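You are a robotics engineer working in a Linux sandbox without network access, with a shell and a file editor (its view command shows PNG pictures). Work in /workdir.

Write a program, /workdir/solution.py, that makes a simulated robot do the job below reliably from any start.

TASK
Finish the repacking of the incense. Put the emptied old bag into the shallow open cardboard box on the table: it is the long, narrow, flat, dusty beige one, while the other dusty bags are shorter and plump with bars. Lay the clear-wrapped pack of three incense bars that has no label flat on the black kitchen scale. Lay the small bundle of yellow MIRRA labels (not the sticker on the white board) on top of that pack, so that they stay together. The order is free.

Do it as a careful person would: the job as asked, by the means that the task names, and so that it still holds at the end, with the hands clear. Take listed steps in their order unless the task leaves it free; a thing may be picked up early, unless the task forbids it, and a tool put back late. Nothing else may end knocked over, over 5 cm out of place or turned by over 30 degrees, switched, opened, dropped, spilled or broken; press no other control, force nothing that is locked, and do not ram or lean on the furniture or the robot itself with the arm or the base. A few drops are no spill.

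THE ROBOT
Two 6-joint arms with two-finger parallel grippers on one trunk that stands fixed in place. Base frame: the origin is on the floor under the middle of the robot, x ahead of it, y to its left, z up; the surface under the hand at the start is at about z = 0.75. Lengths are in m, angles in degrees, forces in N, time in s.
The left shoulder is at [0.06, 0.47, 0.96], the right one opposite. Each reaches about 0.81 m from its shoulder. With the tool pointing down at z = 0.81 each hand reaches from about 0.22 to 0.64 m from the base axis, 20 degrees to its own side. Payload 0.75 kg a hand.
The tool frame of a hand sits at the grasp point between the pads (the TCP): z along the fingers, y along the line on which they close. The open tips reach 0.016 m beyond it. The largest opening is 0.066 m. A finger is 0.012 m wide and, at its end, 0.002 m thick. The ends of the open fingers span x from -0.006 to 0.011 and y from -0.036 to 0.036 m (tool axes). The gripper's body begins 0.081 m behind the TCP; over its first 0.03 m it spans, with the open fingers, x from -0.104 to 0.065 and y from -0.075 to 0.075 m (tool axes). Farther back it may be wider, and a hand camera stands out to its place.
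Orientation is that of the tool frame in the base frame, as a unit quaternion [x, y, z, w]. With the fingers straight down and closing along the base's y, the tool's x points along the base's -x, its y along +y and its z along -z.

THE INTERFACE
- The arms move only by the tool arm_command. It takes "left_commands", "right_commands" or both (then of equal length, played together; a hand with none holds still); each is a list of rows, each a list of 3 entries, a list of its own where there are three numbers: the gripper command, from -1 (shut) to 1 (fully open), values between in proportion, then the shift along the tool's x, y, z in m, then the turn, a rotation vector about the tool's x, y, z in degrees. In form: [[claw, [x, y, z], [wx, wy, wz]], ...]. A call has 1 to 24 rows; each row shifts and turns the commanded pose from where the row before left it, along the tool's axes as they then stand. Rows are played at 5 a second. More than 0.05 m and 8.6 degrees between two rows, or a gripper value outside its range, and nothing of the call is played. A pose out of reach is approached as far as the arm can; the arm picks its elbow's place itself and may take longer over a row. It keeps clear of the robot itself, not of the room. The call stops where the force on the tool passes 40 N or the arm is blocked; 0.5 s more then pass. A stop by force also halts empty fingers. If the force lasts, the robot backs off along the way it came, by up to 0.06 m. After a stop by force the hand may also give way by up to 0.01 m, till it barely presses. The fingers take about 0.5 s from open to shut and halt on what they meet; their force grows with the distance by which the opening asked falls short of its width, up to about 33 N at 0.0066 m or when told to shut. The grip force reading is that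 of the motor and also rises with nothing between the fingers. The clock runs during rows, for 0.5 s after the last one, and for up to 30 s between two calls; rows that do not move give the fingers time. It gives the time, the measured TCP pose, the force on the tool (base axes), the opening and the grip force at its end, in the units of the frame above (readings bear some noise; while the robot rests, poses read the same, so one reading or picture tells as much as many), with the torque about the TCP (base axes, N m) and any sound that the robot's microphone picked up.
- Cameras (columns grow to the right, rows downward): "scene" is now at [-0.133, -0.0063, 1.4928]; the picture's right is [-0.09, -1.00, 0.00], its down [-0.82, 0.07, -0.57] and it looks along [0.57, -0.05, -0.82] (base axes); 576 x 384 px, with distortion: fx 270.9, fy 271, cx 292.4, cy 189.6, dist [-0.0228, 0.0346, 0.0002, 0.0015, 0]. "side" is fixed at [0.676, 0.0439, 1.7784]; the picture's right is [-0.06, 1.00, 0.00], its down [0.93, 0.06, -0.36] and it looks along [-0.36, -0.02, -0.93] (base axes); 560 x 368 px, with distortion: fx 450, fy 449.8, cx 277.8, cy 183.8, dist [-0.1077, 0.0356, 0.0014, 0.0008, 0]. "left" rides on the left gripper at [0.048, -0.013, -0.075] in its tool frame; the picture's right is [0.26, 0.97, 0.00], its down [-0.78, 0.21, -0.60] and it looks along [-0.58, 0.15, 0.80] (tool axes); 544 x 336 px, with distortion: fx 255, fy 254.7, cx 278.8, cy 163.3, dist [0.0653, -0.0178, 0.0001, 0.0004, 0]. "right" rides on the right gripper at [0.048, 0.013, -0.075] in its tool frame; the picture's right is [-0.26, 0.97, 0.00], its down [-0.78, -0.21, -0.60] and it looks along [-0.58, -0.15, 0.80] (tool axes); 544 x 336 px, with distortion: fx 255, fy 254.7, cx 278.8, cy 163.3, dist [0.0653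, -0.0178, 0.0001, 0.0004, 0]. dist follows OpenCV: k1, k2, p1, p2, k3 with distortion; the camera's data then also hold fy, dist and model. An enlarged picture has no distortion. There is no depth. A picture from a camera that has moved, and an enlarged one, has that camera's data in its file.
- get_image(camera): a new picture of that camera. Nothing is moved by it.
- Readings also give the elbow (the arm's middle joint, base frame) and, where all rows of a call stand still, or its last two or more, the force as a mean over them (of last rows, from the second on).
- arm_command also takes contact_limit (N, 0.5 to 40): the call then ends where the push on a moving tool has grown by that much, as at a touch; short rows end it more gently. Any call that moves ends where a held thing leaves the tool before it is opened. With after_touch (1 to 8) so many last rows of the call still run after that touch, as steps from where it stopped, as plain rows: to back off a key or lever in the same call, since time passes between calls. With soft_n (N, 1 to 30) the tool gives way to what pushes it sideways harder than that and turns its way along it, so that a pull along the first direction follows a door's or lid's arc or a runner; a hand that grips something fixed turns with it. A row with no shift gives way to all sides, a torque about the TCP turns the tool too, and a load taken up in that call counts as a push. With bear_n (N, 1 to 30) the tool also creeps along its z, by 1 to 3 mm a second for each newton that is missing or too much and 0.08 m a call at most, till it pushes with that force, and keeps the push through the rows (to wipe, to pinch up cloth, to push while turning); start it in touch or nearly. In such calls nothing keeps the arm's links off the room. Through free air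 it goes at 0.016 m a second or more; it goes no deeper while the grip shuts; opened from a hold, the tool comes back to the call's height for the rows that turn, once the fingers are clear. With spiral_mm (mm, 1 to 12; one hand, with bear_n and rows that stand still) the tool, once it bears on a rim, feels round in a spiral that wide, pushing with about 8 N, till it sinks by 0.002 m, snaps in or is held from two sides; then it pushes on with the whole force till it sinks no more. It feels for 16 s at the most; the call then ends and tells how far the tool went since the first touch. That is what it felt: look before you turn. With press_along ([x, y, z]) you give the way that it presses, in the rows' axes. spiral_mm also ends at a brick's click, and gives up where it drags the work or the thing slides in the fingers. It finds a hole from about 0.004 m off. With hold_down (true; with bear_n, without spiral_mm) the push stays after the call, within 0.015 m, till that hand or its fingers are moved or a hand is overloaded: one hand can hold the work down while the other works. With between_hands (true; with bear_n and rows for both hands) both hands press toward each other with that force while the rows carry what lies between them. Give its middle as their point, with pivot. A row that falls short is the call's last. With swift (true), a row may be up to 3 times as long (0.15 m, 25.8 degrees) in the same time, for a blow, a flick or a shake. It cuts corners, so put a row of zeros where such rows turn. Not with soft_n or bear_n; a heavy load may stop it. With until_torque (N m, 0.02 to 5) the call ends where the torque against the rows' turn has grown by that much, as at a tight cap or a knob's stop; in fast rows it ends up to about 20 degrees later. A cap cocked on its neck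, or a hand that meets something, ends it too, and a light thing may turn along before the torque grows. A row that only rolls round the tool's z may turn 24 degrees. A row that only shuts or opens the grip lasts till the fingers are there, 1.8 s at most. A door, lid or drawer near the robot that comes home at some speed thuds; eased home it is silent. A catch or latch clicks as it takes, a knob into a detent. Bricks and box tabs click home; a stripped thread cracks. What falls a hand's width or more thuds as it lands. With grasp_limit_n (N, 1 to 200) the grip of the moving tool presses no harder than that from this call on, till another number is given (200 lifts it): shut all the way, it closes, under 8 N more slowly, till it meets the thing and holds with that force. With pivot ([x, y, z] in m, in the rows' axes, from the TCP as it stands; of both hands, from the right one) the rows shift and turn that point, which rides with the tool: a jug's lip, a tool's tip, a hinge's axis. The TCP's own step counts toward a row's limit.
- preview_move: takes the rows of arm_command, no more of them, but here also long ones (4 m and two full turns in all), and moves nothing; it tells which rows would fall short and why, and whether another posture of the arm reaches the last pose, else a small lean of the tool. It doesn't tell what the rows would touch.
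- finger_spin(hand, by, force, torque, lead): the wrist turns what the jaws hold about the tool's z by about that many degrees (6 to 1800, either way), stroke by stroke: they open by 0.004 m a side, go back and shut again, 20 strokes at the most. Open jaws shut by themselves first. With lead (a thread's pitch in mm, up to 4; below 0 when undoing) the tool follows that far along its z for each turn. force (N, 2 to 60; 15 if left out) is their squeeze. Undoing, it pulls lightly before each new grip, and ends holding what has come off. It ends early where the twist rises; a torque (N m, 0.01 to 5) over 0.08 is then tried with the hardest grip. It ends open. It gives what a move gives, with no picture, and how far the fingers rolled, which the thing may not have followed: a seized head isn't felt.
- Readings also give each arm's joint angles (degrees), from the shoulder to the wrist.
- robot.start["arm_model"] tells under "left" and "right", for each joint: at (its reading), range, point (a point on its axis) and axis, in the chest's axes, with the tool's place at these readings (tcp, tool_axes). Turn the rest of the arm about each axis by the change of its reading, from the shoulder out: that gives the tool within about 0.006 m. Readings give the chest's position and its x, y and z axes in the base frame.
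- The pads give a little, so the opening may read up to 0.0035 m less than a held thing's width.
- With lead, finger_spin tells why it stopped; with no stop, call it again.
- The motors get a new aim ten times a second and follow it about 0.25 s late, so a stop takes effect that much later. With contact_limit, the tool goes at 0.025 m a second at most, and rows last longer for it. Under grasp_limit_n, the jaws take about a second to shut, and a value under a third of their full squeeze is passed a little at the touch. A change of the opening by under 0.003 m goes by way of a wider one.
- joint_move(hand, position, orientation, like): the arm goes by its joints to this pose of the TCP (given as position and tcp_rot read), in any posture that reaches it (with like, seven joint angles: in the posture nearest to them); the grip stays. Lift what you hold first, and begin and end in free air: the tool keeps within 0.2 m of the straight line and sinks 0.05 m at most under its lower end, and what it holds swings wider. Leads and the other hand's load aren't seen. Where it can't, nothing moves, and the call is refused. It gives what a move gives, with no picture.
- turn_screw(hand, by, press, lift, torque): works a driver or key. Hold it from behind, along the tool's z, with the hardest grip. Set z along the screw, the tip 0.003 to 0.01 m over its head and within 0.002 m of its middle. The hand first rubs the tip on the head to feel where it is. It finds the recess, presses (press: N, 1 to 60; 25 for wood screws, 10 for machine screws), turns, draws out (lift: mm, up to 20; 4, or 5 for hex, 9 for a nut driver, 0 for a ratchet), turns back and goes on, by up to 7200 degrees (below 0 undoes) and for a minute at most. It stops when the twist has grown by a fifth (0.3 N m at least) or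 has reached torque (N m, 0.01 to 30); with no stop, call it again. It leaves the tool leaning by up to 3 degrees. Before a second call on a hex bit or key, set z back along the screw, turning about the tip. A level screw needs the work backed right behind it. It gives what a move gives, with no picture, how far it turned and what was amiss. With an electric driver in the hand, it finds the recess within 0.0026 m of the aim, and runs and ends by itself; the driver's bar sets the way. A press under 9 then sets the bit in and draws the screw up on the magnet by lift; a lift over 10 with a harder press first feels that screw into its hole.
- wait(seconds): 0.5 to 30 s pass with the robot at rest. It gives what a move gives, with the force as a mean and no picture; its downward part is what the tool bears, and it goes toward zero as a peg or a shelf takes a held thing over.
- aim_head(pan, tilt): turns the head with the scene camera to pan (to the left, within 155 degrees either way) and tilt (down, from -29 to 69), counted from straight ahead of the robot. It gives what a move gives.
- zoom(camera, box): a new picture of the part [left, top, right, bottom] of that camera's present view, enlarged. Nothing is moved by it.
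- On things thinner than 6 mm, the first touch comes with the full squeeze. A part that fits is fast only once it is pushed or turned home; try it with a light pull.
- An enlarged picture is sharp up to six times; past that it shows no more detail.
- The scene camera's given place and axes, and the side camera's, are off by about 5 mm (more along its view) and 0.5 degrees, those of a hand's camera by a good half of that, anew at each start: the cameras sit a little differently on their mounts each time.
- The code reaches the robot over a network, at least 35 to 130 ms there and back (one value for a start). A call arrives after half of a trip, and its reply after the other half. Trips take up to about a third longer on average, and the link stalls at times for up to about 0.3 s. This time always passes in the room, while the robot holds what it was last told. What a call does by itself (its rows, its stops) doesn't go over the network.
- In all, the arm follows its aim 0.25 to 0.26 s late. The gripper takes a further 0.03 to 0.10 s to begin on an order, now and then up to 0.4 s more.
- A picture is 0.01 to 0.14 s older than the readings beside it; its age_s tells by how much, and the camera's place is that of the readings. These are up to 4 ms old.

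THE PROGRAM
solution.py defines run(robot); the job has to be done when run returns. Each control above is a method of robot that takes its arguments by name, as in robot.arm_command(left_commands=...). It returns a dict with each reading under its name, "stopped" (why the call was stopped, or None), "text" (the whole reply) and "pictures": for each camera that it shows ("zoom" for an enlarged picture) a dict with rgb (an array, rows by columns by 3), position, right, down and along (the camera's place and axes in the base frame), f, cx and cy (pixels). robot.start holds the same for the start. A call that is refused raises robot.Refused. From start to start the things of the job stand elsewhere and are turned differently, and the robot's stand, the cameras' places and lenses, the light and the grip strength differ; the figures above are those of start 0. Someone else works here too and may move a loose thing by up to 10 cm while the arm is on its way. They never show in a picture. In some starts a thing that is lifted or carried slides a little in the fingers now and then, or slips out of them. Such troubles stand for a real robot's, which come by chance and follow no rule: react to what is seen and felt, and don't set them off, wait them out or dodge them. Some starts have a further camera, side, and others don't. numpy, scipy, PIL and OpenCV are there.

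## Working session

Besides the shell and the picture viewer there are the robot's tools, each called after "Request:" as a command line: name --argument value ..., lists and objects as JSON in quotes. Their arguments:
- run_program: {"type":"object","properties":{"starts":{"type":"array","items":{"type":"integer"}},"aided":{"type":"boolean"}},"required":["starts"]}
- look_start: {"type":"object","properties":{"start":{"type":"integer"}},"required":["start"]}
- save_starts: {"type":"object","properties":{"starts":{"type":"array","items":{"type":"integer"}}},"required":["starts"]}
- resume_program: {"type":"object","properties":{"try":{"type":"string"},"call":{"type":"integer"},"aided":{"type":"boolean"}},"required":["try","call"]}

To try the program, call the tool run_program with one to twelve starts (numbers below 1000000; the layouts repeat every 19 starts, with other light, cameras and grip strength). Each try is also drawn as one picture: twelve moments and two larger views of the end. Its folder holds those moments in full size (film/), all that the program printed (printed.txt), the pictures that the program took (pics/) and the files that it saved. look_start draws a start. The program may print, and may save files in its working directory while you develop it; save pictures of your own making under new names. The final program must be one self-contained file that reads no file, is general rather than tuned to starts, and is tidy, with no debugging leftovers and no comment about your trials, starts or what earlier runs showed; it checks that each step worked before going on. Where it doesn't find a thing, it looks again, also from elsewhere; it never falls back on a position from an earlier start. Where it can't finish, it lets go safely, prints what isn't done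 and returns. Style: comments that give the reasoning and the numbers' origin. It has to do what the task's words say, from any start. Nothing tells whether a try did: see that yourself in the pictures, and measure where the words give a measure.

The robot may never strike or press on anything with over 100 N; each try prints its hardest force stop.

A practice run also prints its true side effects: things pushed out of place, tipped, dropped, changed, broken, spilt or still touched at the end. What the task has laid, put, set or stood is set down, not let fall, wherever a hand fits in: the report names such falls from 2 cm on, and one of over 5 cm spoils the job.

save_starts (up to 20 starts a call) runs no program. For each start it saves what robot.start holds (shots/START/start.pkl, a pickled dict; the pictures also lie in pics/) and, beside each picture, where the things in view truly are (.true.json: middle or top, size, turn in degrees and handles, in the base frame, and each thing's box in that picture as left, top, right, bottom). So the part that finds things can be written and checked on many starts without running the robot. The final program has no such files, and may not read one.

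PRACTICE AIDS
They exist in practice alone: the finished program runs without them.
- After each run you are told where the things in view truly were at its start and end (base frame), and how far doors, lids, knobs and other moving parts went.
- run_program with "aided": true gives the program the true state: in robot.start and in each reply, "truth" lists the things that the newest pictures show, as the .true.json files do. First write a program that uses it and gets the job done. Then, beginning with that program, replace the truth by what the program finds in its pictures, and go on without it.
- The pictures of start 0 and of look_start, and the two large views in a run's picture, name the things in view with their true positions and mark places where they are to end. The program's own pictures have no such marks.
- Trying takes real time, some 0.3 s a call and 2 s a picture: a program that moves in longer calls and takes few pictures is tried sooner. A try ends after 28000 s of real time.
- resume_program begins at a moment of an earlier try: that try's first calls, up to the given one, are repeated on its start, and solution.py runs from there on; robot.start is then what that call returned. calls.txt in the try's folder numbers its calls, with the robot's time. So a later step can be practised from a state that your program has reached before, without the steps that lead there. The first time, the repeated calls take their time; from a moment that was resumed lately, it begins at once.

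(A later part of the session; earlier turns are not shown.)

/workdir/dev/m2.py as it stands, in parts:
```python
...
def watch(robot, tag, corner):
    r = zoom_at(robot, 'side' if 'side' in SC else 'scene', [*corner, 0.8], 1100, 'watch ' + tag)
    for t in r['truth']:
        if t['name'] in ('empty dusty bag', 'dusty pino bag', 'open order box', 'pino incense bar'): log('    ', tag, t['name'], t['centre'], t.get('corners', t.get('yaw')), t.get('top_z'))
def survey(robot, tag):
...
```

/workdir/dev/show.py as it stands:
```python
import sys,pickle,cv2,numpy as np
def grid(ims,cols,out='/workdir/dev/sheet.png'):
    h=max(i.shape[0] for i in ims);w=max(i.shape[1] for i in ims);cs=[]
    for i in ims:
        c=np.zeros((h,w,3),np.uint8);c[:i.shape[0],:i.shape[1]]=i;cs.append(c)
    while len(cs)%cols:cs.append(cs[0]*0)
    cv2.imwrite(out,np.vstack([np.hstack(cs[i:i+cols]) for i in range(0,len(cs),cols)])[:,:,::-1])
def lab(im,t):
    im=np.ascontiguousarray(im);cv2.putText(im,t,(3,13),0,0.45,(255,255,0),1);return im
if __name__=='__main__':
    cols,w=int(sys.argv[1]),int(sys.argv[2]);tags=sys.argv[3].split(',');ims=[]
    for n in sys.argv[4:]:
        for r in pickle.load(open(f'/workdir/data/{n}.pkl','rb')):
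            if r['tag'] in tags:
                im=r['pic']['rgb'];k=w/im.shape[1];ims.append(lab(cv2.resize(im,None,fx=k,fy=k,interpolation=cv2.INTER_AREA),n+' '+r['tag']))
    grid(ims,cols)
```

```bash
cd /workdir; for d in runs/014_start*; do n=${d##*start}; cp $d/rec.pkl data/b$n.pkl; cp $d/log.txt data/b$n.log; done; python3 dev/show.py 6 320 "watch W1,watch W2,watch W3,watch W4,watch W5,watch end" b100 b101 b102 b103 b104 b106; cp dev/sheet.png dev/s1.png;  python3 dev/show.py 6 320 "watch W1,watch W2,watch W3,watch W4,watch W5,watch end" b107 b108 b110 b111 b109;  for n in 100 101 102 104 107 109 110; do echo == $n; grep -h "^bag\|pino bag\|gf=.*" runs/014_start$n/log.txt | grep -v "gap=0.06\|gap=0.05" | sed 's/err=.*F=/F=/; s/dusty pino bag//' | cut -c1-150 | grep -v stopped; done
```

```text
== 100
bag [0.4181 0.0582] 5.453918888591256 0 (0, 0.015, 0.105, 1.09)
l t=13.9 p=[0.4211 0.0572 0.7683] F=[-6.4, 7.7, 1.1] gap=0.0018 gf=6.5 
l t=14.9 p=[0.4203 0.0629 0.7934] F=[-2.9, 2.5, -7.9] gap=0.0018 gf=6.5 
l t=17.6 p=[0.4748 0.0633 0.9257] F=[2.6, -3.8, -7.0] gap=0.0018 gf=6.3 
l t=20.6 p=[0.529  0.0884 1.0848] F=[1.0, -1.4, -5.7] gap=0.0018 gf=6.6 
     W1  [0.596, 0.068, 0.822] [[0.671, 0.079, 0.754], [0.522, 0.076, 0.884], [0.523, 0.062, 0.885], [0.663, 0.039, 0.753]] 0.913
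l t=23.4 p=[0.4897 0.2162 1.0933] F=[12.6, -7.7, 2.1] gap=0.0017 gf=6.9 
     W2  [0.534, 0.117, 0.841] [[0.608, 0.083, 0.781], [0.477, 0.168, 0.9], [0.466, 0.155, 0.9], [0.576, 0.064, 0.765]] 0.928
l t=24.8 p=[0.4431 0.2317 1.0851] F=[20.9, -13.2, 8.7] gap=0.0017 gf=6.5 
     W3  [0.515, 0.122, 0.845] [[0.594, 0.082, 0.794], [0.449, 0.176, 0.89], [0.443, 0.165, 0.893], [0.567, 0.065, 0.778]] 0.926
l t=27.4 p=[0.3979 0.2461 0.9578] F=[15.4, -9.7, 1.1] gap=0.0017 gf=6.4 
     W4  [0.477, 0.101, 0.805] [[0.571, 0.087, 0.782], [0.403, 0.147, 0.845], [0.391, 0.131, 0.824], [0.556, 0.053, 0.771]] 0.857
l t=30.7 p=[0.3861 0.2421 0.7846] F=[4.1, -2.1, 5.6] gap=0.0017 gf=6.4 
     W5  [0.461, 0.097, 0.781] [[0.545, 0.094, 0.761], [0.393, 0.12, 0.827], [0.392, 0.105, 0.82], [0.536, 0.056, 0.761]] 0.844
== 101
bag [0.4181 0.0582] 5.453918888591256 0 (15, 0.035, 0.12, 1.09)
l t=12.0 p=[0.4221 0.0597 0.7678] F=[5.9, -6.1, 0.4] gap=0.0014 gf=16.1 
l t=13.0 p=[0.4201 0.0629 0.7962] F=[-2.3, 0.3, -7.1] gap=0.0014 gf=16.1 
l t=14.7 p=[0.4743 0.0662 0.9266] F=[-0.4, -0.5, -7.0] gap=0.0014 gf=16.1 
l t=16.3 p=[0.5303 0.0902 1.0879] F=[2.3, -2.5, -5.6] gap=0.0014 gf=16.2 
     W1  [0.593, 0.07, 0.826] [[0.667, 0.069, 0.754], [0.519, 0.087, 0.889], [0.518, 0.073, 0.89], [0.645, 0.041, 0.75]] 0.919
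l t=17.8 p=[0.4932 0.2159 1.0955] F=[22.9, -13.7, 10.1] gap=0.0014 gf=16.5 
     W2  [0.568, 0.189, 0.831] [[0.642, 0.169, 0.76], [0.503, 0.225, 0.894], [0.497, 0.213, 0.894], [0.643, 0.163, 0.762]] 0.924
l t=18.9 p=[0.4259 0.2331 1.0892] F=[17.5, -11.0, 8.8] gap=0.0014 gf=16.4 
     W3  [0.552, 0.201, 0.846] [[0.637, 0.191, 0.789], [0.472, 0.233, 0.892], [0.468, 0.22, 0.892], [0.635, 0.171, 0.791]] 0.928
l t=20.4 p=[0.3834 0.2458 0.9601] F=[12.8, -7.8, 0.9] gap=0.0014 gf=16.1 
     W4  [0.577, 0.227, 0.823] [[0.668, 0.186, 0.792], [0.516, 0.289, 0.867], [0.493, 0.267, 0.845], [0.642, 0.168, 0.772]] 0.88
l t=22.2 p=[0.3859 0.2418 0.7863] F=[2.1, -2.5, 4.9] gap=0.0014 gf=16.6 
     W5  [0.581, 0.242, 0.803] [[0.67, 0.208, 0.77], [0.514, 0.304, 0.824], [0.506, 0.27, 0.809], [0.648, 0.176, 0.776]] 0.836
== 102
bag [0.4181 0.0582] 5.453918888591256 0 (4, 0.035, 0.105, 1.09)
l t=10.2 p=[0.4214 0.0604 0.7642] F=[7.5, -7.7, 0.3] gap=0.0274 gf=0.3 
l t=11.3 p=[0.4212 0.0624 0.7968] F=[-2.8, 2.1, -7.1] gap=0.0092 gf=0.1 
l t=13.1 p=[0.4764 0.0627 0.9306] F=[14.0, -16.0, -0.1] gap=0.0016 gf=4.4 
l t=14.6 p=[0.5299 0.0879 1.0867] F=[0.9, -1.3, -5.2] gap=0.0016 gf=4.1 
     W1  [0.579, 0.076, 0.825] [[0.652, 0.082, 0.753], [0.508, 0.086, 0.892], [0.509, 0.072, 0.893], [0.633, 0.048, 0.75]] 0.919
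l t=16.1 p=[0.4911 0.2152 1.0946] F=[22.7, -13.3, 9.9] gap=0.0016 gf=3.5 
     W2  [0.558, 0.127, 0.836] [[0.62, 0.123, 0.753], [0.514, 0.162, 0.916], [0.493, 0.139, 0.91], [0.607, 0.084, 0.758]] 0.929
l t=17.1 p=[0.4436 0.2326 1.0871] F=[19.2, -11.0, 8.1] gap=0.0016 gf=4.0 
     W3  [0.554, 0.199, 0.832] [[0.626, 0.191, 0.759], [0.615, 0.23, 0.754], [0.494, 0.205, 0.906], [0.487, 0.174, 0.897]] 0.921
l t=18.5 p=[0.3984 0.2453 0.9604] F=[14.3, -8.5, 1.9] gap=0.0016 gf=4.6 
     W4  [0.601, 0.208, 0.798] [[0.693, 0.227, 0.758], [0.675, 0.262, 0.753], [0.515, 0.193, 0.845], [0.53, 0.157, 0.836]] 0.856
l t=20.4 p=[0.386  0.2435 0.7854] F=[3.9, -1.0, 5.7] gap=0.0016 gf=3.8 
     W5  [0.601, 0.207, 0.797] [[0.693, 0.229, 0.758], [0.675, 0.263, 0.753], [0.513, 0.188, 0.836], [0.537, 0.154, 0.833]] 0.845
== 104
bag [0.4181 0.0582] 5.453918888591256 0 (8, 0.035, 0.105, 1.09)
l t=12.5 p=[0.4205 0.0579 0.7676] F=[-2.6, 3.2, 0.1] gap=0.0015 gf=14.1 
l t=13.5 p=[0.4201 0.0615 0.7964] F=[-0.1, -0.9, -8.3] gap=0.0022 gf=13.8 
l t=15.4 p=[0.4758 0.0636 0.9265] F=[6.2, -7.6, -4.6] gap=0.0019 gf=14.6 
l t=17.1 p=[0.5323 0.0881 1.0851] F=[3.1, -3.4, -4.2] gap=0.0019 gf=14.0 
     W1  [0.595, 0.064, 0.824] [[0.667, 0.077, 0.752], [0.521, 0.067, 0.889], [0.523, 0.054, 0.89], [0.654, 0.042, 0.75]] 0.916
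l t=18.7 p=[0.4904 0.2151 1.0931] F=[23.6, -14.0, 8.8] gap=0.0019 gf=14.0 
     W2  [0.55, 0.116, 0.833] [[0.623, 0.094, 0.763], [0.496, 0.159, 0.9], [0.481, 0.143, 0.898], [0.595, 0.066, 0.756]] 0.922
l t=19.8 p=[0.4428 0.231  1.0854] F=[20.2, -11.1, 7.3] gap=0.0019 gf=13.7 
     W3  [0.525, 0.118, 0.837] [[0.607, 0.096, 0.779], [0.462, 0.16, 0.894], [0.447, 0.144, 0.891], [0.583, 0.07, 0.766]] 0.919
l t=21.3 p=[0.3984 0.2442 0.9589] F=[14.0, -8.8, 0.0] gap=0.0019 gf=14.0 
     W4  [0.489, 0.092, 0.785] [[0.59, 0.091, 0.778], [0.389, 0.109, 0.794], [0.392, 0.099, 0.792], [0.581, 0.057, 0.758]] 0.832
l t=23.3 p=[0.3856 0.2422 0.7841] F=[3.0, -0.6, 5.8] gap=0.0019 gf=15.0 
     W5  [0.487, 0.093, 0.778] [[0.589, 0.09, 0.776], [0.388, 0.112, 0.782], [0.391, 0.102, 0.778], [0.581, 0.056, 0.757]] 0.822
== 107
bag [0.4681 0.2082] 5.453918888591252 0 (8, 0.035, 0.12, 1.09)
l t=12.5 p=[0.4703 0.2089 0.7656] F=[-4.9, 4.8, 0.4] gap=0.0017 gf=7.4 
l t=13.5 p=[0.4691 0.2105 0.7988] F=[-1.4, 0.8, -7.9] gap=0.0017 gf=7.4 
l t=15.1 p=[0.5282 0.2131 0.9471] F=[-21.5, 11.3, -4.4] gap=0.0017 gf=6.6 
l t=16.7 p=[0.5819 0.2378 1.0846] F=[2.0, -1.4, -5.6] gap=0.0017 gf=7.3 
     W1  [0.634, 0.224, 0.824] [[0.71, 0.225, 0.754], [0.56, 0.237, 0.887], [0.56, 0.224, 0.888], [0.693, 0.19, 0.75]] 0.916
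l t=18.1 p=[0.5418 0.3666 1.0891] F=[-1.1, -0.1, -9.0] gap=0.0017 gf=7.0 
     W2  [0.607, 0.271, 0.837] [[0.678, 0.252, 0.763], [0.557, 0.311, 0.91], [0.537, 0.296, 0.902], [0.66, 0.222, 0.765]] 0.926
l t=19.3 p=[0.4772 0.3839 1.0867] F=[21.4, -3.1, 8.2] gap=0.0017 gf=7.4 
     W3  [0.583, 0.283, 0.85] [[0.664, 0.269, 0.788], [0.528, 0.327, 0.918], [0.501, 0.308, 0.898], [0.651, 0.232, 0.79]] 0.927
l t=20.7 p=[0.4341 0.3942 0.9603] F=[16.4, -2.6, -0.2] gap=0.0017 gf=6.9 
     W4  [0.604, 0.257, 0.811] [[0.698, 0.243, 0.779], [0.519, 0.295, 0.854], [0.515, 0.276, 0.82], [0.682, 0.211, 0.769]] 0.859
l t=22.6 p=[0.4358 0.3944 0.7858] F=[3.9, 0.5, 5.2] gap=0.0017 gf=6.8 
     W5  [0.604, 0.257, 0.81] [[0.698, 0.243, 0.779], [0.521, 0.3, 0.838], [0.517, 0.273, 0.821], [0.683, 0.212, 0.769]] 0.848
     end  [0.604, 0.257, 0.81] [[0.698, 0.243, 0.78], [0.519, 0.298, 0.842], [0.517, 0.273, 0.822], [0.683, 0.212, 0.768]] 0.85
== 109
bag [0.4181 0.0582] 5.453918888591256 0 (8, 0.035, 0.09, 1.09)
l t=12.9 p=[0.4198 0.0588 0.7675] F=[-7.8, 9.0, 0.4] gap=0.0018 gf=7.0 
l t=13.9 p=[0.4191 0.0616 0.7952] F=[-3.3, 2.4, -7.5] gap=0.0018 gf=6.9 
l t=15.5 p=[0.4736 0.0643 0.9247] F=[-2.2, 2.8, -8.7] gap=0.0018 gf=6.9 
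l t=17.1 p=[0.5295 0.0869 1.0873] F=[-0.4, 1.1, -7.5] gap=0.0018 gf=7.2 
     W1  [0.571, 0.066, 0.826] [[0.643, 0.074, 0.752], [0.499, 0.073, 0.892], [0.5, 0.059, 0.893], [0.626, 0.043, 0.75]] 0.92
l t=18.6 p=[0.4909 0.2145 1.098 ] F=[24.7, -14.8, 11.9] gap=0.0018 gf=7.1 
     W2  [0.536, 0.115, 0.834] [[0.602, 0.093, 0.755], [0.496, 0.154, 0.912], [0.473, 0.143, 0.906], [0.571, 0.07, 0.752]] 0.928
l t=19.6 p=[0.4581 0.2315 1.0868] F=[22.4, -12.4, 9.4] gap=0.0018 gf=7.4 
     W3  [0.525, 0.115, 0.832] [[0.594, 0.095, 0.758], [0.479, 0.157, 0.905], [0.457, 0.145, 0.898], [0.566, 0.066, 0.755]] 0.922
l t=22.1 p=[0.4162 0.2467 0.9578] F=[15.2, -9.5, 2.1] gap=0.0018 gf=7.1 
     W4  [0.485, 0.086, 0.785] [[0.584, 0.084, 0.767], [0.404, 0.119, 0.83], [0.389, 0.093, 0.802], [0.573, 0.045, 0.762]] 0.836
     W5  [0.482, 0.086, 0.778] [[0.583, 0.081, 0.769], [0.39, 0.109, 0.784], [0.386, 0.094, 0.78], [0.571, 0.04, 0.764]] 0.82
== 110
bag [0.4681 0.1082] 5.453918888591257 0 (15, 0.035, 0.105, 1.07)
l t=12.7 p=[0.4716 0.1091 0.7683] F=[14.5, -12.6, 5.0] gap=0.002 gf=16.4 
l t=13.7 p=[0.4699 0.1141 0.7948] F=[-0.2, -0.1, -8.0] gap=0.002 gf=16.7 
l t=15.5 p=[0.524  0.1129 0.9234] F=[0.5, -0.9, -8.8] gap=0.002 gf=16.4 
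l t=17.1 p=[0.5632 0.1263 1.067 ] F=[0.8, -1.7, -7.4] gap=0.002 gf=16.8 
     W1  [0.648, 0.102, 0.816] [[0.731, 0.116, 0.755], [0.565, 0.104, 0.867], [0.567, 0.09, 0.869], [0.725, 0.078, 0.75]] 0.901
     W2  [0.606, 0.143, 0.823] [[0.69, 0.104, 0.775], [0.535, 0.193, 0.869], [0.529, 0.181, 0.87], [0.681, 0.095, 0.771]] 0.905
     W3  [0.606, 0.143, 0.823] [[0.69, 0.104, 0.775], [0.535, 0.193, 0.869], [0.529, 0.181, 0.87], [0.681, 0.095, 0.77]] 0.905
     W4  [0.606, 0.143, 0.823] [[0.69, 0.104, 0.775], [0.535, 0.193, 0.869], [0.529, 0.181, 0.87], [0.681, 0.095, 0.77]] 0.905
     W5  [0.606, 0.143, 0.823] [[0.69, 0.104, 0.775], [0.535, 0.193, 0.869], [0.529, 0.181, 0.87], [0.681, 0.095, 0.771]] 0.905
     end  [0.612, 0.141, 0.816] [[0.7, 0.098, 0.778], [0.537, 0.192, 0.848], [0.531, 0.18, 0.85], [0.68, 0.087, 0.761]] 0.886
```

View /workdir/dev/s1.png

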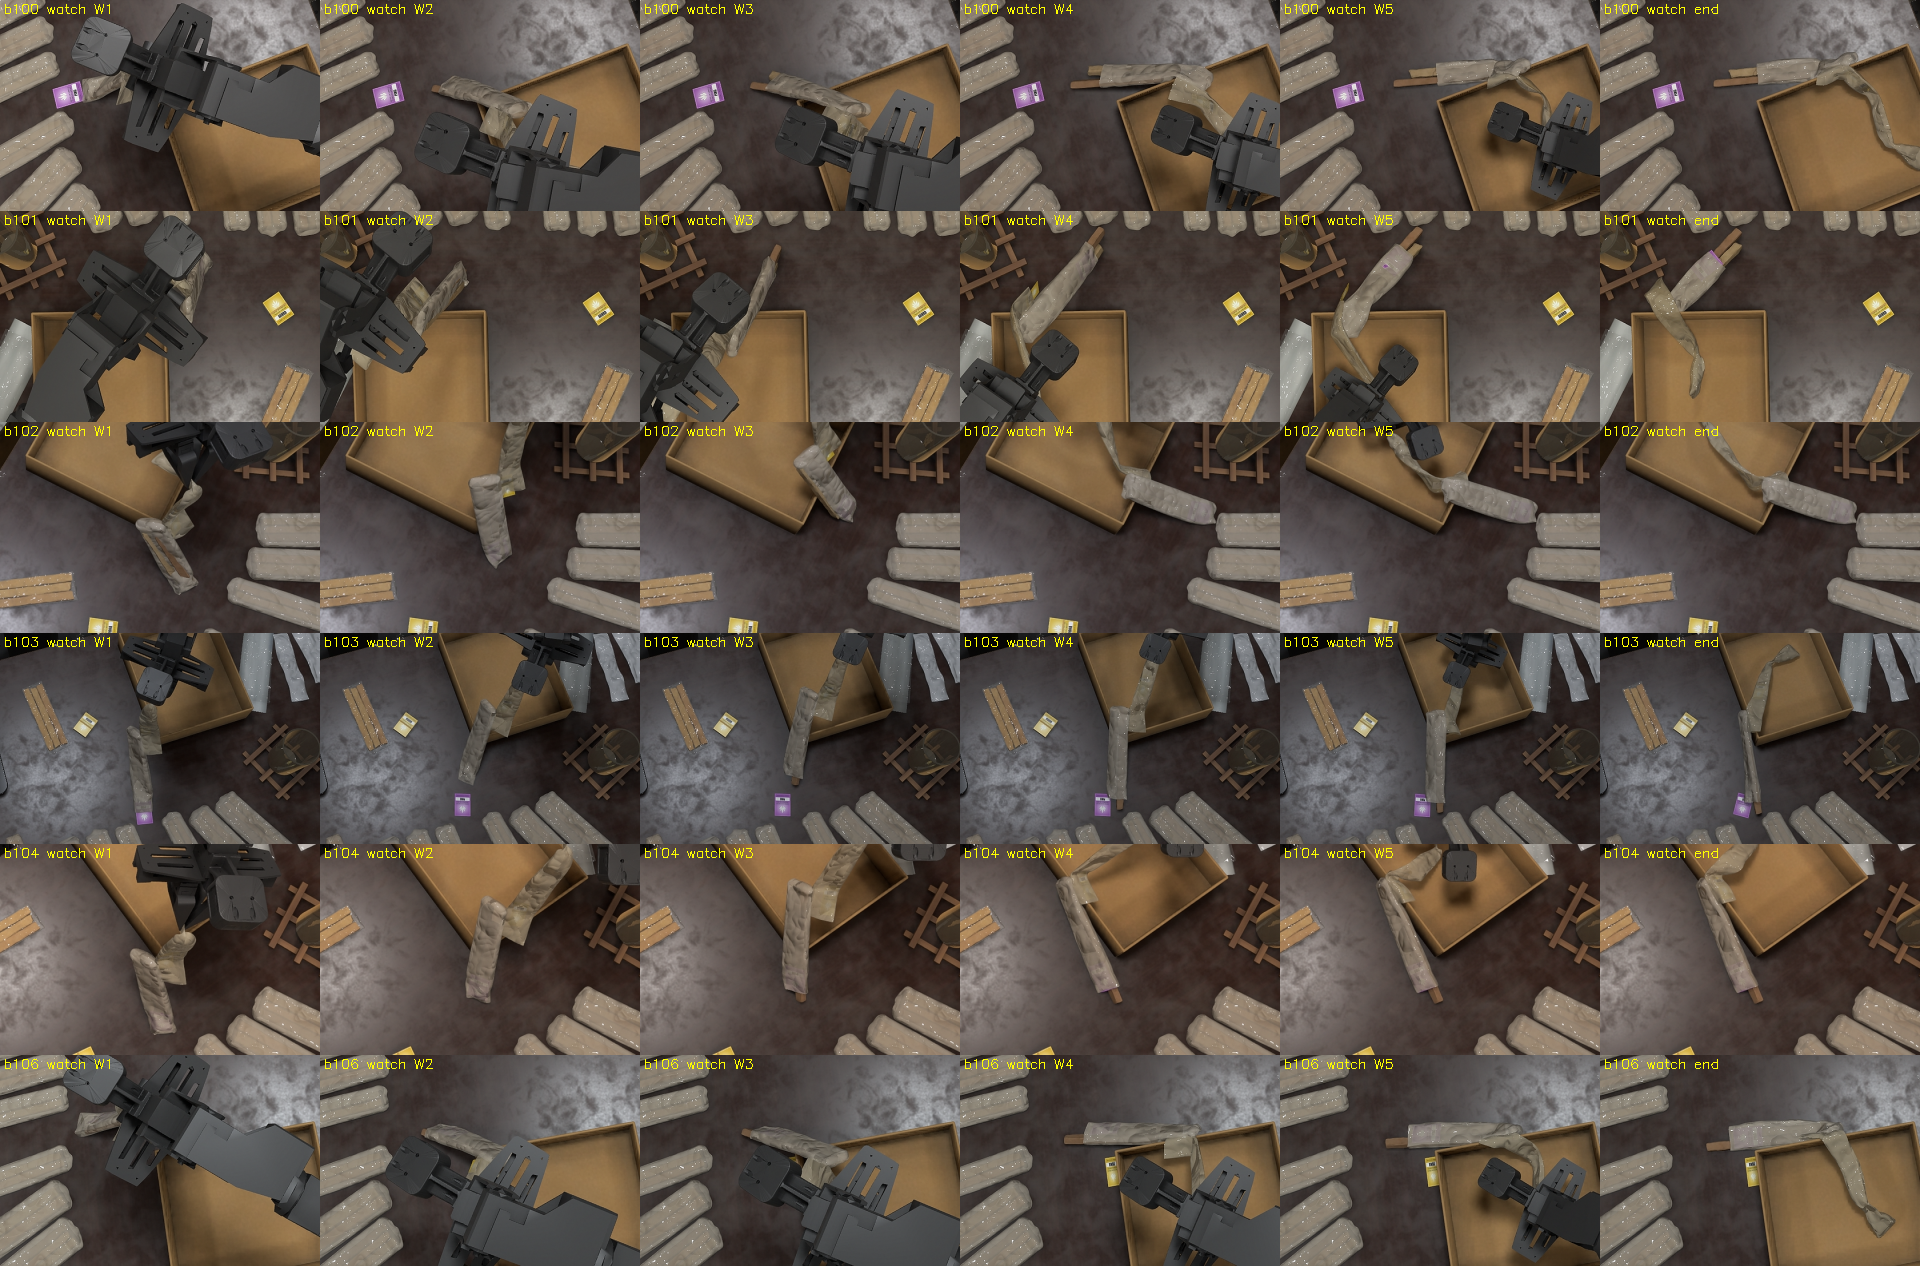

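View /workdir/dev/sheet.png

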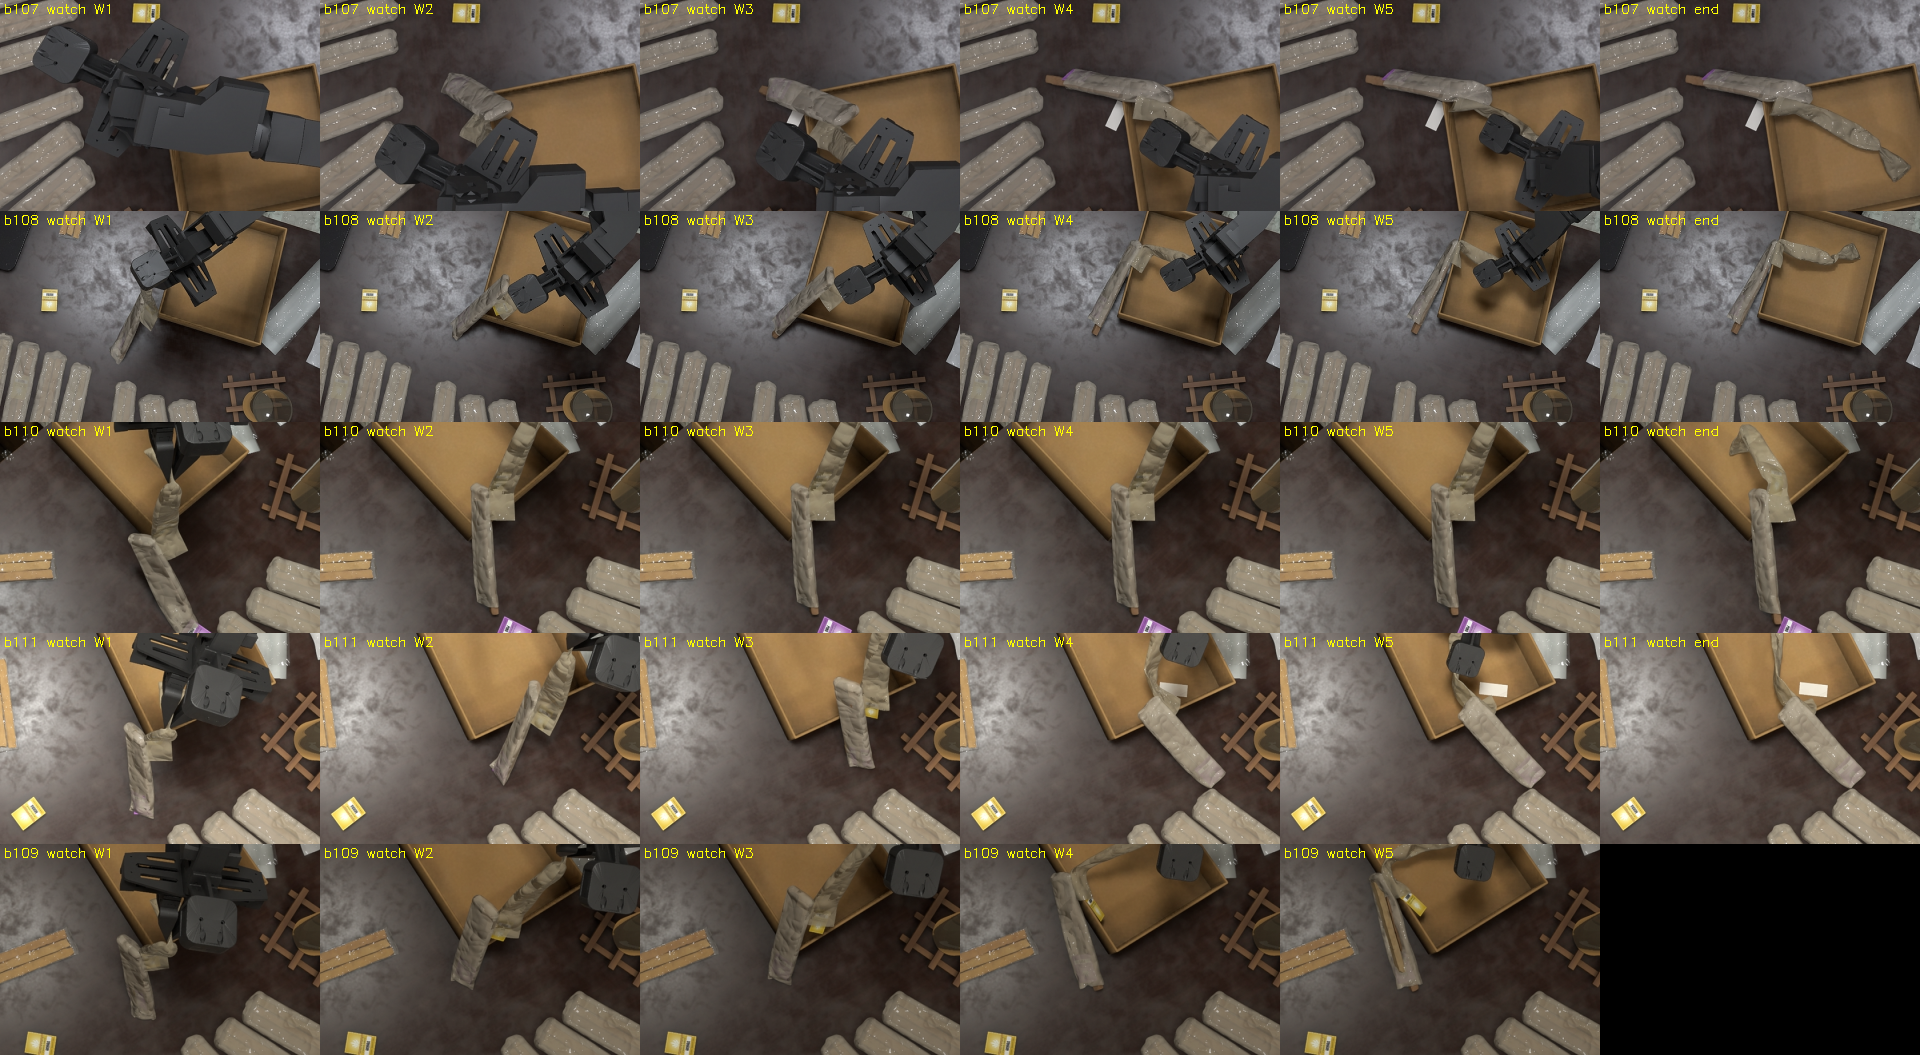

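```bash
cd /workdir; ls; ls dev data; wc -l dev/*.py; cat dev/m1.py
```

```text
__pycache__
data
dev
pics
runs
shots
solution.py
start0
data:
a100.log
a100.pkl
a101.log
a101.pkl
a102.log
a102.pkl
a103.log
a103.pkl
a104.log
a104.pkl
a105.log
a105.pkl
a106.log
a106.pkl
a107.log
a107.pkl
a108.log
a108.pkl
a109.log
a109.pkl
a110.log
a110.pkl
a111.log
a111.pkl
b100.log
b100.pkl
b101.log
b101.pkl
b102.log
b102.pkl
b103.log
b103.pkl
b104.log
b104.pkl
b105.log
b105.pkl
b106.log
b106.pkl
b107.log
b107.pkl
b108.log
b108.pkl
b109.log
b109.pkl
b110.log
b110.pkl
b111.log
b111.pkl

dev:
brief.py
e1.py
e2.py
e3.py
e4.py
e5.py
e6.py
e7.py
fake.py
last.sh
lib0.py
list.py
m0.png
m1.py
m18.png
m2.py
m9.png
ortho.py
s1.png
sheet.png
sheet.py
show.py
   12 dev/brief.py
   38 dev/e1.py
   23 dev/e2.py
   43 dev/e3.py
   73 dev/e4.py
   49 dev/e5.py
   53 dev/e6.py
   28 dev/e7.py
   28 dev/fake.py
   86 dev/lib0.py
   17 dev/list.py
  294 dev/m1.py
  275 dev/m2.py
   19 dev/ortho.py
   11 dev/sheet.py
   16 dev/show.py
 1065 total
import pickle
from collections import namedtuple
import cv2
import numpy as np
from scipy.spatial.transform import Rotation

TABLE = 0.75
UP = np.array([0.0, 0.0, 1.0])
Size = namedtuple("Size", "length width height")
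Spot = namedtuple("Spot", "xy angle")
PACK = Size(0.166, 0.049, 0.012)
LABELS = Size(0.048, 0.034, 0.011)
SCALE = Size(0.22, 0.17, 0.018)
BOX = Size(0.26, 0.22, 0.07)
BAG = Size(0.30, 0.042, 0.005)

class Trouble(Exception):
    pass

def unit(angle):
    return np.array([np.cos(np.radians(angle)), np.sin(np.radians(angle))])
def bearing(vector):
    return np.degrees(np.arctan2(vector[1], vector[0]))
def wrap(angle, period=360.0):
    return (angle + period / 2) % period - period / 2
def tool_axes(heading, tilt):
    y = np.append(unit(heading + 90), 0.0)
    z = np.append(np.sin(np.radians(tilt)) * unit(heading), -np.cos(np.radians(tilt)))
    return np.column_stack([np.cross(y, z), y, z])
def tcp_at(xy, z, heading, tilt):
    axes = tool_axes(heading, tilt)
    return np.append(xy, z + 0.0085 * abs(axes[2, 0])) - 0.016 * axes[:, 2] - 0.0025 * axes[:, 0]

class Hand:
    def __init__(self, robot, side):
        self.robot, self.side = robot, side
        self.sign = 1 if side == "left" else -1
        self.shoulder = np.array([0.06, 0.47 * self.sign, 0.96])
        self.claw, self.rows = 1.0, []
        self.read(robot.start)
        self.rebase()
    def read(self, reply):
        self.place = np.array(reply[self.side + "_position"])
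        self.axes = Rotation.from_quat(reply[self.side + "_tcp_rot"]).as_matrix()
        self.gap = reply[self.side + "_finger_gap"]
    def rebase(self):
        self.aim, self.aim_axes = self.place.copy(), self.axes.copy()
        self.heading = bearing(self.axes[:2, 1]) - 90
        self.heading = wrap(self.heading + 45 * self.sign) - 45 * self.sign
        self.tilt = np.degrees(np.arctan2(self.axes[:2, 2] @ unit(self.heading), -self.axes[2, 2]))
    def least_tilt(self, xy, z, heading):
        for tilt in range(0, 70):
            wrist = tcp_at(xy, z, heading, tilt) - 0.2 * tool_axes(heading, tilt)[:, 2]
            if np.linalg.norm(wrist - self.shoulder) < 0.584:
                return tilt
        return 70
    def to(self, place, heading=None, tilt=None, step=0.048, rows=1):
        heading = self.heading if heading is None else heading
        tilt = self.tilt if tilt is None else tilt
        slack = np.degrees(Rotation.from_matrix(self.aim_axes.T @ tool_axes(self.heading, self.tilt)).magnitude())
        swing = np.hypot(heading - self.heading, tilt - self.tilt)
        count = int(np.ceil(max(rows, np.linalg.norm(place - self.aim) / step, swing / max(8.4 - slack, 1.0))))
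        for pose in np.linspace([*self.aim, self.heading, self.tilt], [*place, heading, tilt], count + 1)[1:]:
            axes = tool_axes(*pose[3:])
            turn = Rotation.from_matrix(self.aim_axes.T @ axes).as_rotvec(degrees=True)
            turn *= min(1.0, 8.5 / max(np.linalg.norm(turn), 1e-9))
            self.rows.append([self.claw, (self.aim_axes.T @ (pose[:3] - self.aim)).tolist(), turn.tolist()])
            self.aim, self.aim_axes = pose[:3], self.aim_axes @ Rotation.from_rotvec(turn, degrees=True).as_matrix()
        self.heading, self.tilt = heading, tilt
    def tips_to(self, xy, z, heading=None, tilt=None, **pace):
        heading = self.heading if heading is None else heading
        tilt = self.tilt if tilt is None else tilt
        self.to(tcp_at(xy, z, heading, tilt), heading, tilt, **pace)
    def set_gap(self, gap):
        self.claw = float(np.clip(gap / 0.033 - 1, -1, 1))
    def stay(self, rows=1):
        self.rows += [[self.claw, [0, 0, 0], [0, 0, 0]]] * rows

def play(*hands):
    count = max(len(hand.rows) for hand in hands)
    for hand in hands:
        hand.stay(count - len(hand.rows))
    queues = {hand.side + "_commands": hand.rows for hand in hands}
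    for hand in hands:
        hand.rows = []
    for first in range(0, count, 24):
        reply = hands[0].robot.arm_command(**{name: rows[first:first + 24] for name, rows in queues.items()})
        for hand in hands:
            hand.read(reply)
            note(hand, reply)
        if reply["stopped"]:
            for hand in hands:
                hand.rebase()
            raise Trouble(reply["stopped"])

def park(*hands):
    for hand in hands:
        if hand.aim[2] < TABLE + 0.16:
            hand.to(np.append(hand.aim[:2], TABLE + 0.16))
        hand.set_gap(0.066)
        hand.to(np.array([0.30, 0.45 * hand.sign, 1.08]), 0.0, 0.0)
    play(*hands)

def choose_grasp(hand, spot, size):
    radial = bearing(spot.xy - hand.shoulder[:2])
    options = []
    for quarter in range(4):
        across = size.length if quarter % 2 else size.width
        off = wrap(spot.angle + 90 * quarter - radial)
        if across < 0.055 and abs(off) < 100:
            for skew in (0, 7, 14):
                heading = radial + off - np.sign(off) * skew
                tilt = max(hand.least_tilt(spot.xy, z, heading) for z in (TABLE, TABLE + 0.06))
                cost = tilt + 0.05 * abs(off) + 10 * (quarter % 2) + 0.6 * skew
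                options.append((cost, heading, tilt, across))
    return min(options)[1:]

def land(hand, xy):
    floor = tcp_at(xy, TABLE, hand.heading, hand.tilt)
    hand.to(floor + 0.012 * UP)
    hand.to(floor - 0.013 * UP, rows=2)
    hand.stay()
    hand.to(floor + 0.002 * UP)
    play(hand)
    log('   landed', round((hand.place[2] - floor[2]) * 1000, 1))
    return hand.place[2] - floor[2]

def pick(hand, spot, size, name):
    heading, tilt, across = choose_grasp(hand, spot, size)
    log('pick', name, hand.side, spot, heading, tilt, across)
    hand.set_gap(0.066)
    for height in (0.085, 0.028):
        back = -np.tan(np.radians(tilt)) * height * unit(heading)
        if hand.aim[2] > TABLE + 0.2:
            hand.tips_to(spot.xy + back, TABLE + 0.13, heading, tilt)
        hand.tips_to(spot.xy + back, TABLE + height, heading, tilt)
        play(hand)
        seen = sight(hand, spot, size, TABLE, name)
        heading += wrap(seen.angle - spot.angle, 180)
        spot = seen
    hand.set_gap(across + 0.024)
    hand.tips_to(spot.xy, TABLE + 0.022, heading, tilt)
    rest = land(hand, spot.xy)
    snap(hand, 'landed ' + name)
    hand.set_gap(0)
    hand.stay()
    hand.tips_to(spot.xy, TABLE + 0.055, rows=2)
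    play(hand)
    snap(hand, 'lifted ' + name)
    if abs(hand.gap - across) > 0.006:
        raise Trouble("no hold")
    return rest

def put(hand, xy, heading, level, rest, name):
    width = hand.gap
    hand.tips_to(xy, level + 0.034, heading)
    play(hand)
    snap(hand, 'carried ' + name)
    goal = tcp_at(xy, level + rest, hand.heading, hand.tilt)
    hand.to(goal - 0.009 * UP, step=0.015)
    play(hand)
    for _ in range(3):
        above = hand.place[2] - goal[2]
        log('   above', round(above * 1000, 1))
        if above < 0.002:
            break
        hand.to(hand.aim - 0.005 * UP)
        play(hand)
        if above - (hand.place[2] - goal[2]) < 0.001:
            break
    hand.set_gap(width + 0.016)
    hand.to(goal)
    hand.stay()
    hand.to(goal + 0.045 * UP, rows=2)
    hand.set_gap(0.066)
    hand.tips_to(xy - 0.03 * unit(heading), level + 0.11)
    play(hand)
    snap(hand, 'put ' + name)

def stow_bag(hand, bag, box, V):
    along = unit(bag.angle)
    grip = bag.xy - 0.085 * along
    heading = bag.angle
    tilt = hand.least_tilt(grip, TABLE + 0.1, heading)
    log('bag', grip, heading, tilt, V)
    hand.set_gap(0.066)
    hand.tips_to(grip, TABLE + 0.16, heading, tilt)
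    hand.tips_to(grip, TABLE + 0.11)
    play(hand)
    snap(hand, 'hover bag')
    hand.set_gap(0.052)
    hand.tips_to(grip, TABLE + 0.035)
    play(hand)
    snap(hand, 'low bag')
    land(hand, grip)
    hand.set_gap(0)
    hand.stay()
    hand.tips_to(grip + 0.005 * along, TABLE + 0.05, rows=2)
    play(hand)
    snap(hand, 'lifted bag')
    if hand.gap < 0.0008:
        raise Trouble('no bag')
    joint = grip + 0.185 * along
    corners = [box.xy + a * 0.123 * unit(box.angle) + b * 0.103 * unit(box.angle + 90) for a in (-1, 1) for b in (-1, 1)]
    corner = min(corners, key=lambda c: np.linalg.norm(c - joint))
    inward = (box.xy - corner) / np.linalg.norm(box.xy - corner)
    back = bearing(-inward)
    H, u3, u5 = V
    way = [(grip + 0.07 * along, 0.93, heading - 15), (joint + 0.02 * inward, H, back), (corner + u3 * inward, H, back),
           (corner + 0.12 * inward, 0.95, back), (corner + (u5 - 0.02) * inward, 0.84, back), (corner + u5 * inward, 0.765, back)]
    for k, (xy, z, h) in enumerate(way):
        hand.tips_to(xy, z, h, hand.least_tilt(xy, z, h), step=0.035)
        if k in (1, 2, 3, 5):
            play(hand)
            watch(hand.robot, 'W%d' % k, corner)
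            snap(hand, 'W%d bag' % k)
    hand.set_gap(0.05)
    hand.stay(2)
    hand.to(hand.aim + 0.06 * UP, rows=2)
    hand.set_gap(0.066)
    hand.tips_to(box.xy - 0.03 * unit(back), TABLE + 0.2)
    play(hand)
    snap(hand, 'put bag')
    watch(hand.robot, 'end', corner)

# ---- dev stub
np.set_printoptions(precision=4, suppress=True, linewidth=200)
_log = open('log.txt', 'w'); REC = []; TRUTH = {}; SC = {}
def log(*a):
    _log.write(' '.join(str(x) for x in a) + '\n'); _log.flush()
def note(hand, r):
    log(f"{hand.side[0]} t={r['time']} p={hand.place} err={((hand.place-hand.aim)*1000).round(1)} h={hand.heading:.0f} a={hand.tilt:.0f} F={r[hand.side+'_contact_force']} gap={hand.gap} {(r['stopped'] or '')[:150]}")
def keep(tag, r, cam, hand=None):
    for t in r.get('truth', []): TRUTH[t['name']] = t
    REC.append(dict(tag=tag, pic=r['pictures'][cam], truth=r.get('truth'), all=dict(TRUTH), hand=hand and dict(side=hand.side, place=hand.place, axes=hand.axes, gap=hand.gap, heading=hand.heading, tilt=hand.tilt)))
    return r['pictures'][cam]
def snap(hand, tag):
    return keep(tag, hand.robot.get_image(camera=hand.side), hand.side, hand)
NAMES = dict(pack='unlabelled incense pack', labels='bundle of mirra labels')
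def true_spot(n):
    t = TRUTH[NAMES.get(n, n)]; return Spot(np.array(t['centre'][:2]), t['yaw'] + 90)
def sight(hand, spot, size, level, name):
    snap(hand, 'sight ' + name); s = true_spot(name)
    if np.linalg.norm(s.xy - spot.xy) > 0.005: log('MOVED', spot, s)
    return s
def zoom_at(robot, cam, P, f, tag):
    pic = SC[cam]; d = np.array(P) - pic['position']; z = d @ pic['along']
    u, v = pic['cx'] + pic['f'] * (d @ pic['right']) / z, pic['cy'] + pic['f'] * (d @ pic['down']) / z
    H, W = pic['rgb'].shape[:2]; w = W * pic['f'] / f / 2; h = H * pic['f'] / f / 2
    u = np.clip(u, w, W - w); v = np.clip(v, h, H - h)
    r = robot.zoom(camera=cam, box=[int(u - w), int(v - h), int(u + w), int(v + h)]); keep(tag, r, 'zoom'); return r
def watch(robot, tag, corner):
    r = zoom_at(robot, 'side' if 'side' in SC else 'scene', [*corner, 0.8], 1100, 'watch ' + tag)
    for t in r['truth']:
        if t['name'] in ('empty dusty bag', 'dusty pino bag', 'open order box', 'pino incense bar'): log('    ', tag, t['name'], t['centre'], t.get('corners', t.get('yaw')), t.get('top_z'))
def survey(robot, tag):
    for y in (0.35, 0, -0.35): zoom_at(robot, 'scene', [0.48, y, 0.75], 800, tag)
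def run(robot):
    try: job(robot)
    except Trouble as e: log('TROUBLE', e); print('TROUBLE', e)
    finally: pickle.dump(REC, open('rec.pkl', 'wb'))
def job(robot):
    keys = [.1161,.1394,.136,.1481,.0988,.1429,.0925,.2292,.1016,.112,.1881,.1187,.0587,.0912,.2092,.0798,.1353,.1015,.0851,.0848]
    k = int(np.argmin(abs(np.array(keys) - robot.start['left_position'][1])))
    V = [(1.01,.10,.20),(1.04,.10,.20),(0.98,.13,.20),(1.01,.14,.21),(1.04,.07,.18),(1.01,.10,.22)][k % 6]
    for t in robot.start['truth']: TRUTH[t['name']] = t
    left, right = Hand(robot, 'left'), Hand(robot, 'right')
    park(left, right)
    r = robot.aim_head(pan=0, tilt=50); log('head', r['time'], list(r.get('pictures', {})))
    SC['scene'] = keep('scene', robot.get_image(camera='scene'), 'scene')
    if 'side' in robot.start['pictures']: SC['side'] = robot.start['pictures']['side']
    survey(robot, 'survey')
    pan = np.array(TRUTH['kitchen scale']['centre'][:2]) + [0.018, 0]
    box = true_spot('open order box'); pack0 = true_spot('pack')
    cs = np.array(TRUTH['empty dusty bag']['corners'])[:, :2]; o = np.argsort(cs[:, 0]); n, f = cs[o[:2]].mean(0), cs[o[2:]].mean(0)
    bag = Spot((n + f) / 2, bearing(f - n))
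    try:
        rest = pick(right, pack0, PACK, 'pack')
        put(right, pan, 45, TABLE + 0.018, rest, 'pack')
        lab = true_spot('labels')
        if choose_grasp(right, lab, LABELS)[1] > 44:
            park(right)
            rest = pick(left, lab, LABELS, 'labels')
            put(left, pack0.xy, left.heading, TABLE, rest, 'labels')
            park(left)
            lab = true_spot('labels')
        rest = pick(right, lab, LABELS, 'labels')
        put(right, true_spot('pack').xy, 45, TABLE + 0.030, rest, 'labels')
    except Trouble as e:
        log('TROUBLE', e); print('TROUBLE', e)
    park(left, right)
    stow_bag(left, bag, box, V)
    park(left)
    survey(robot, 'final')
```

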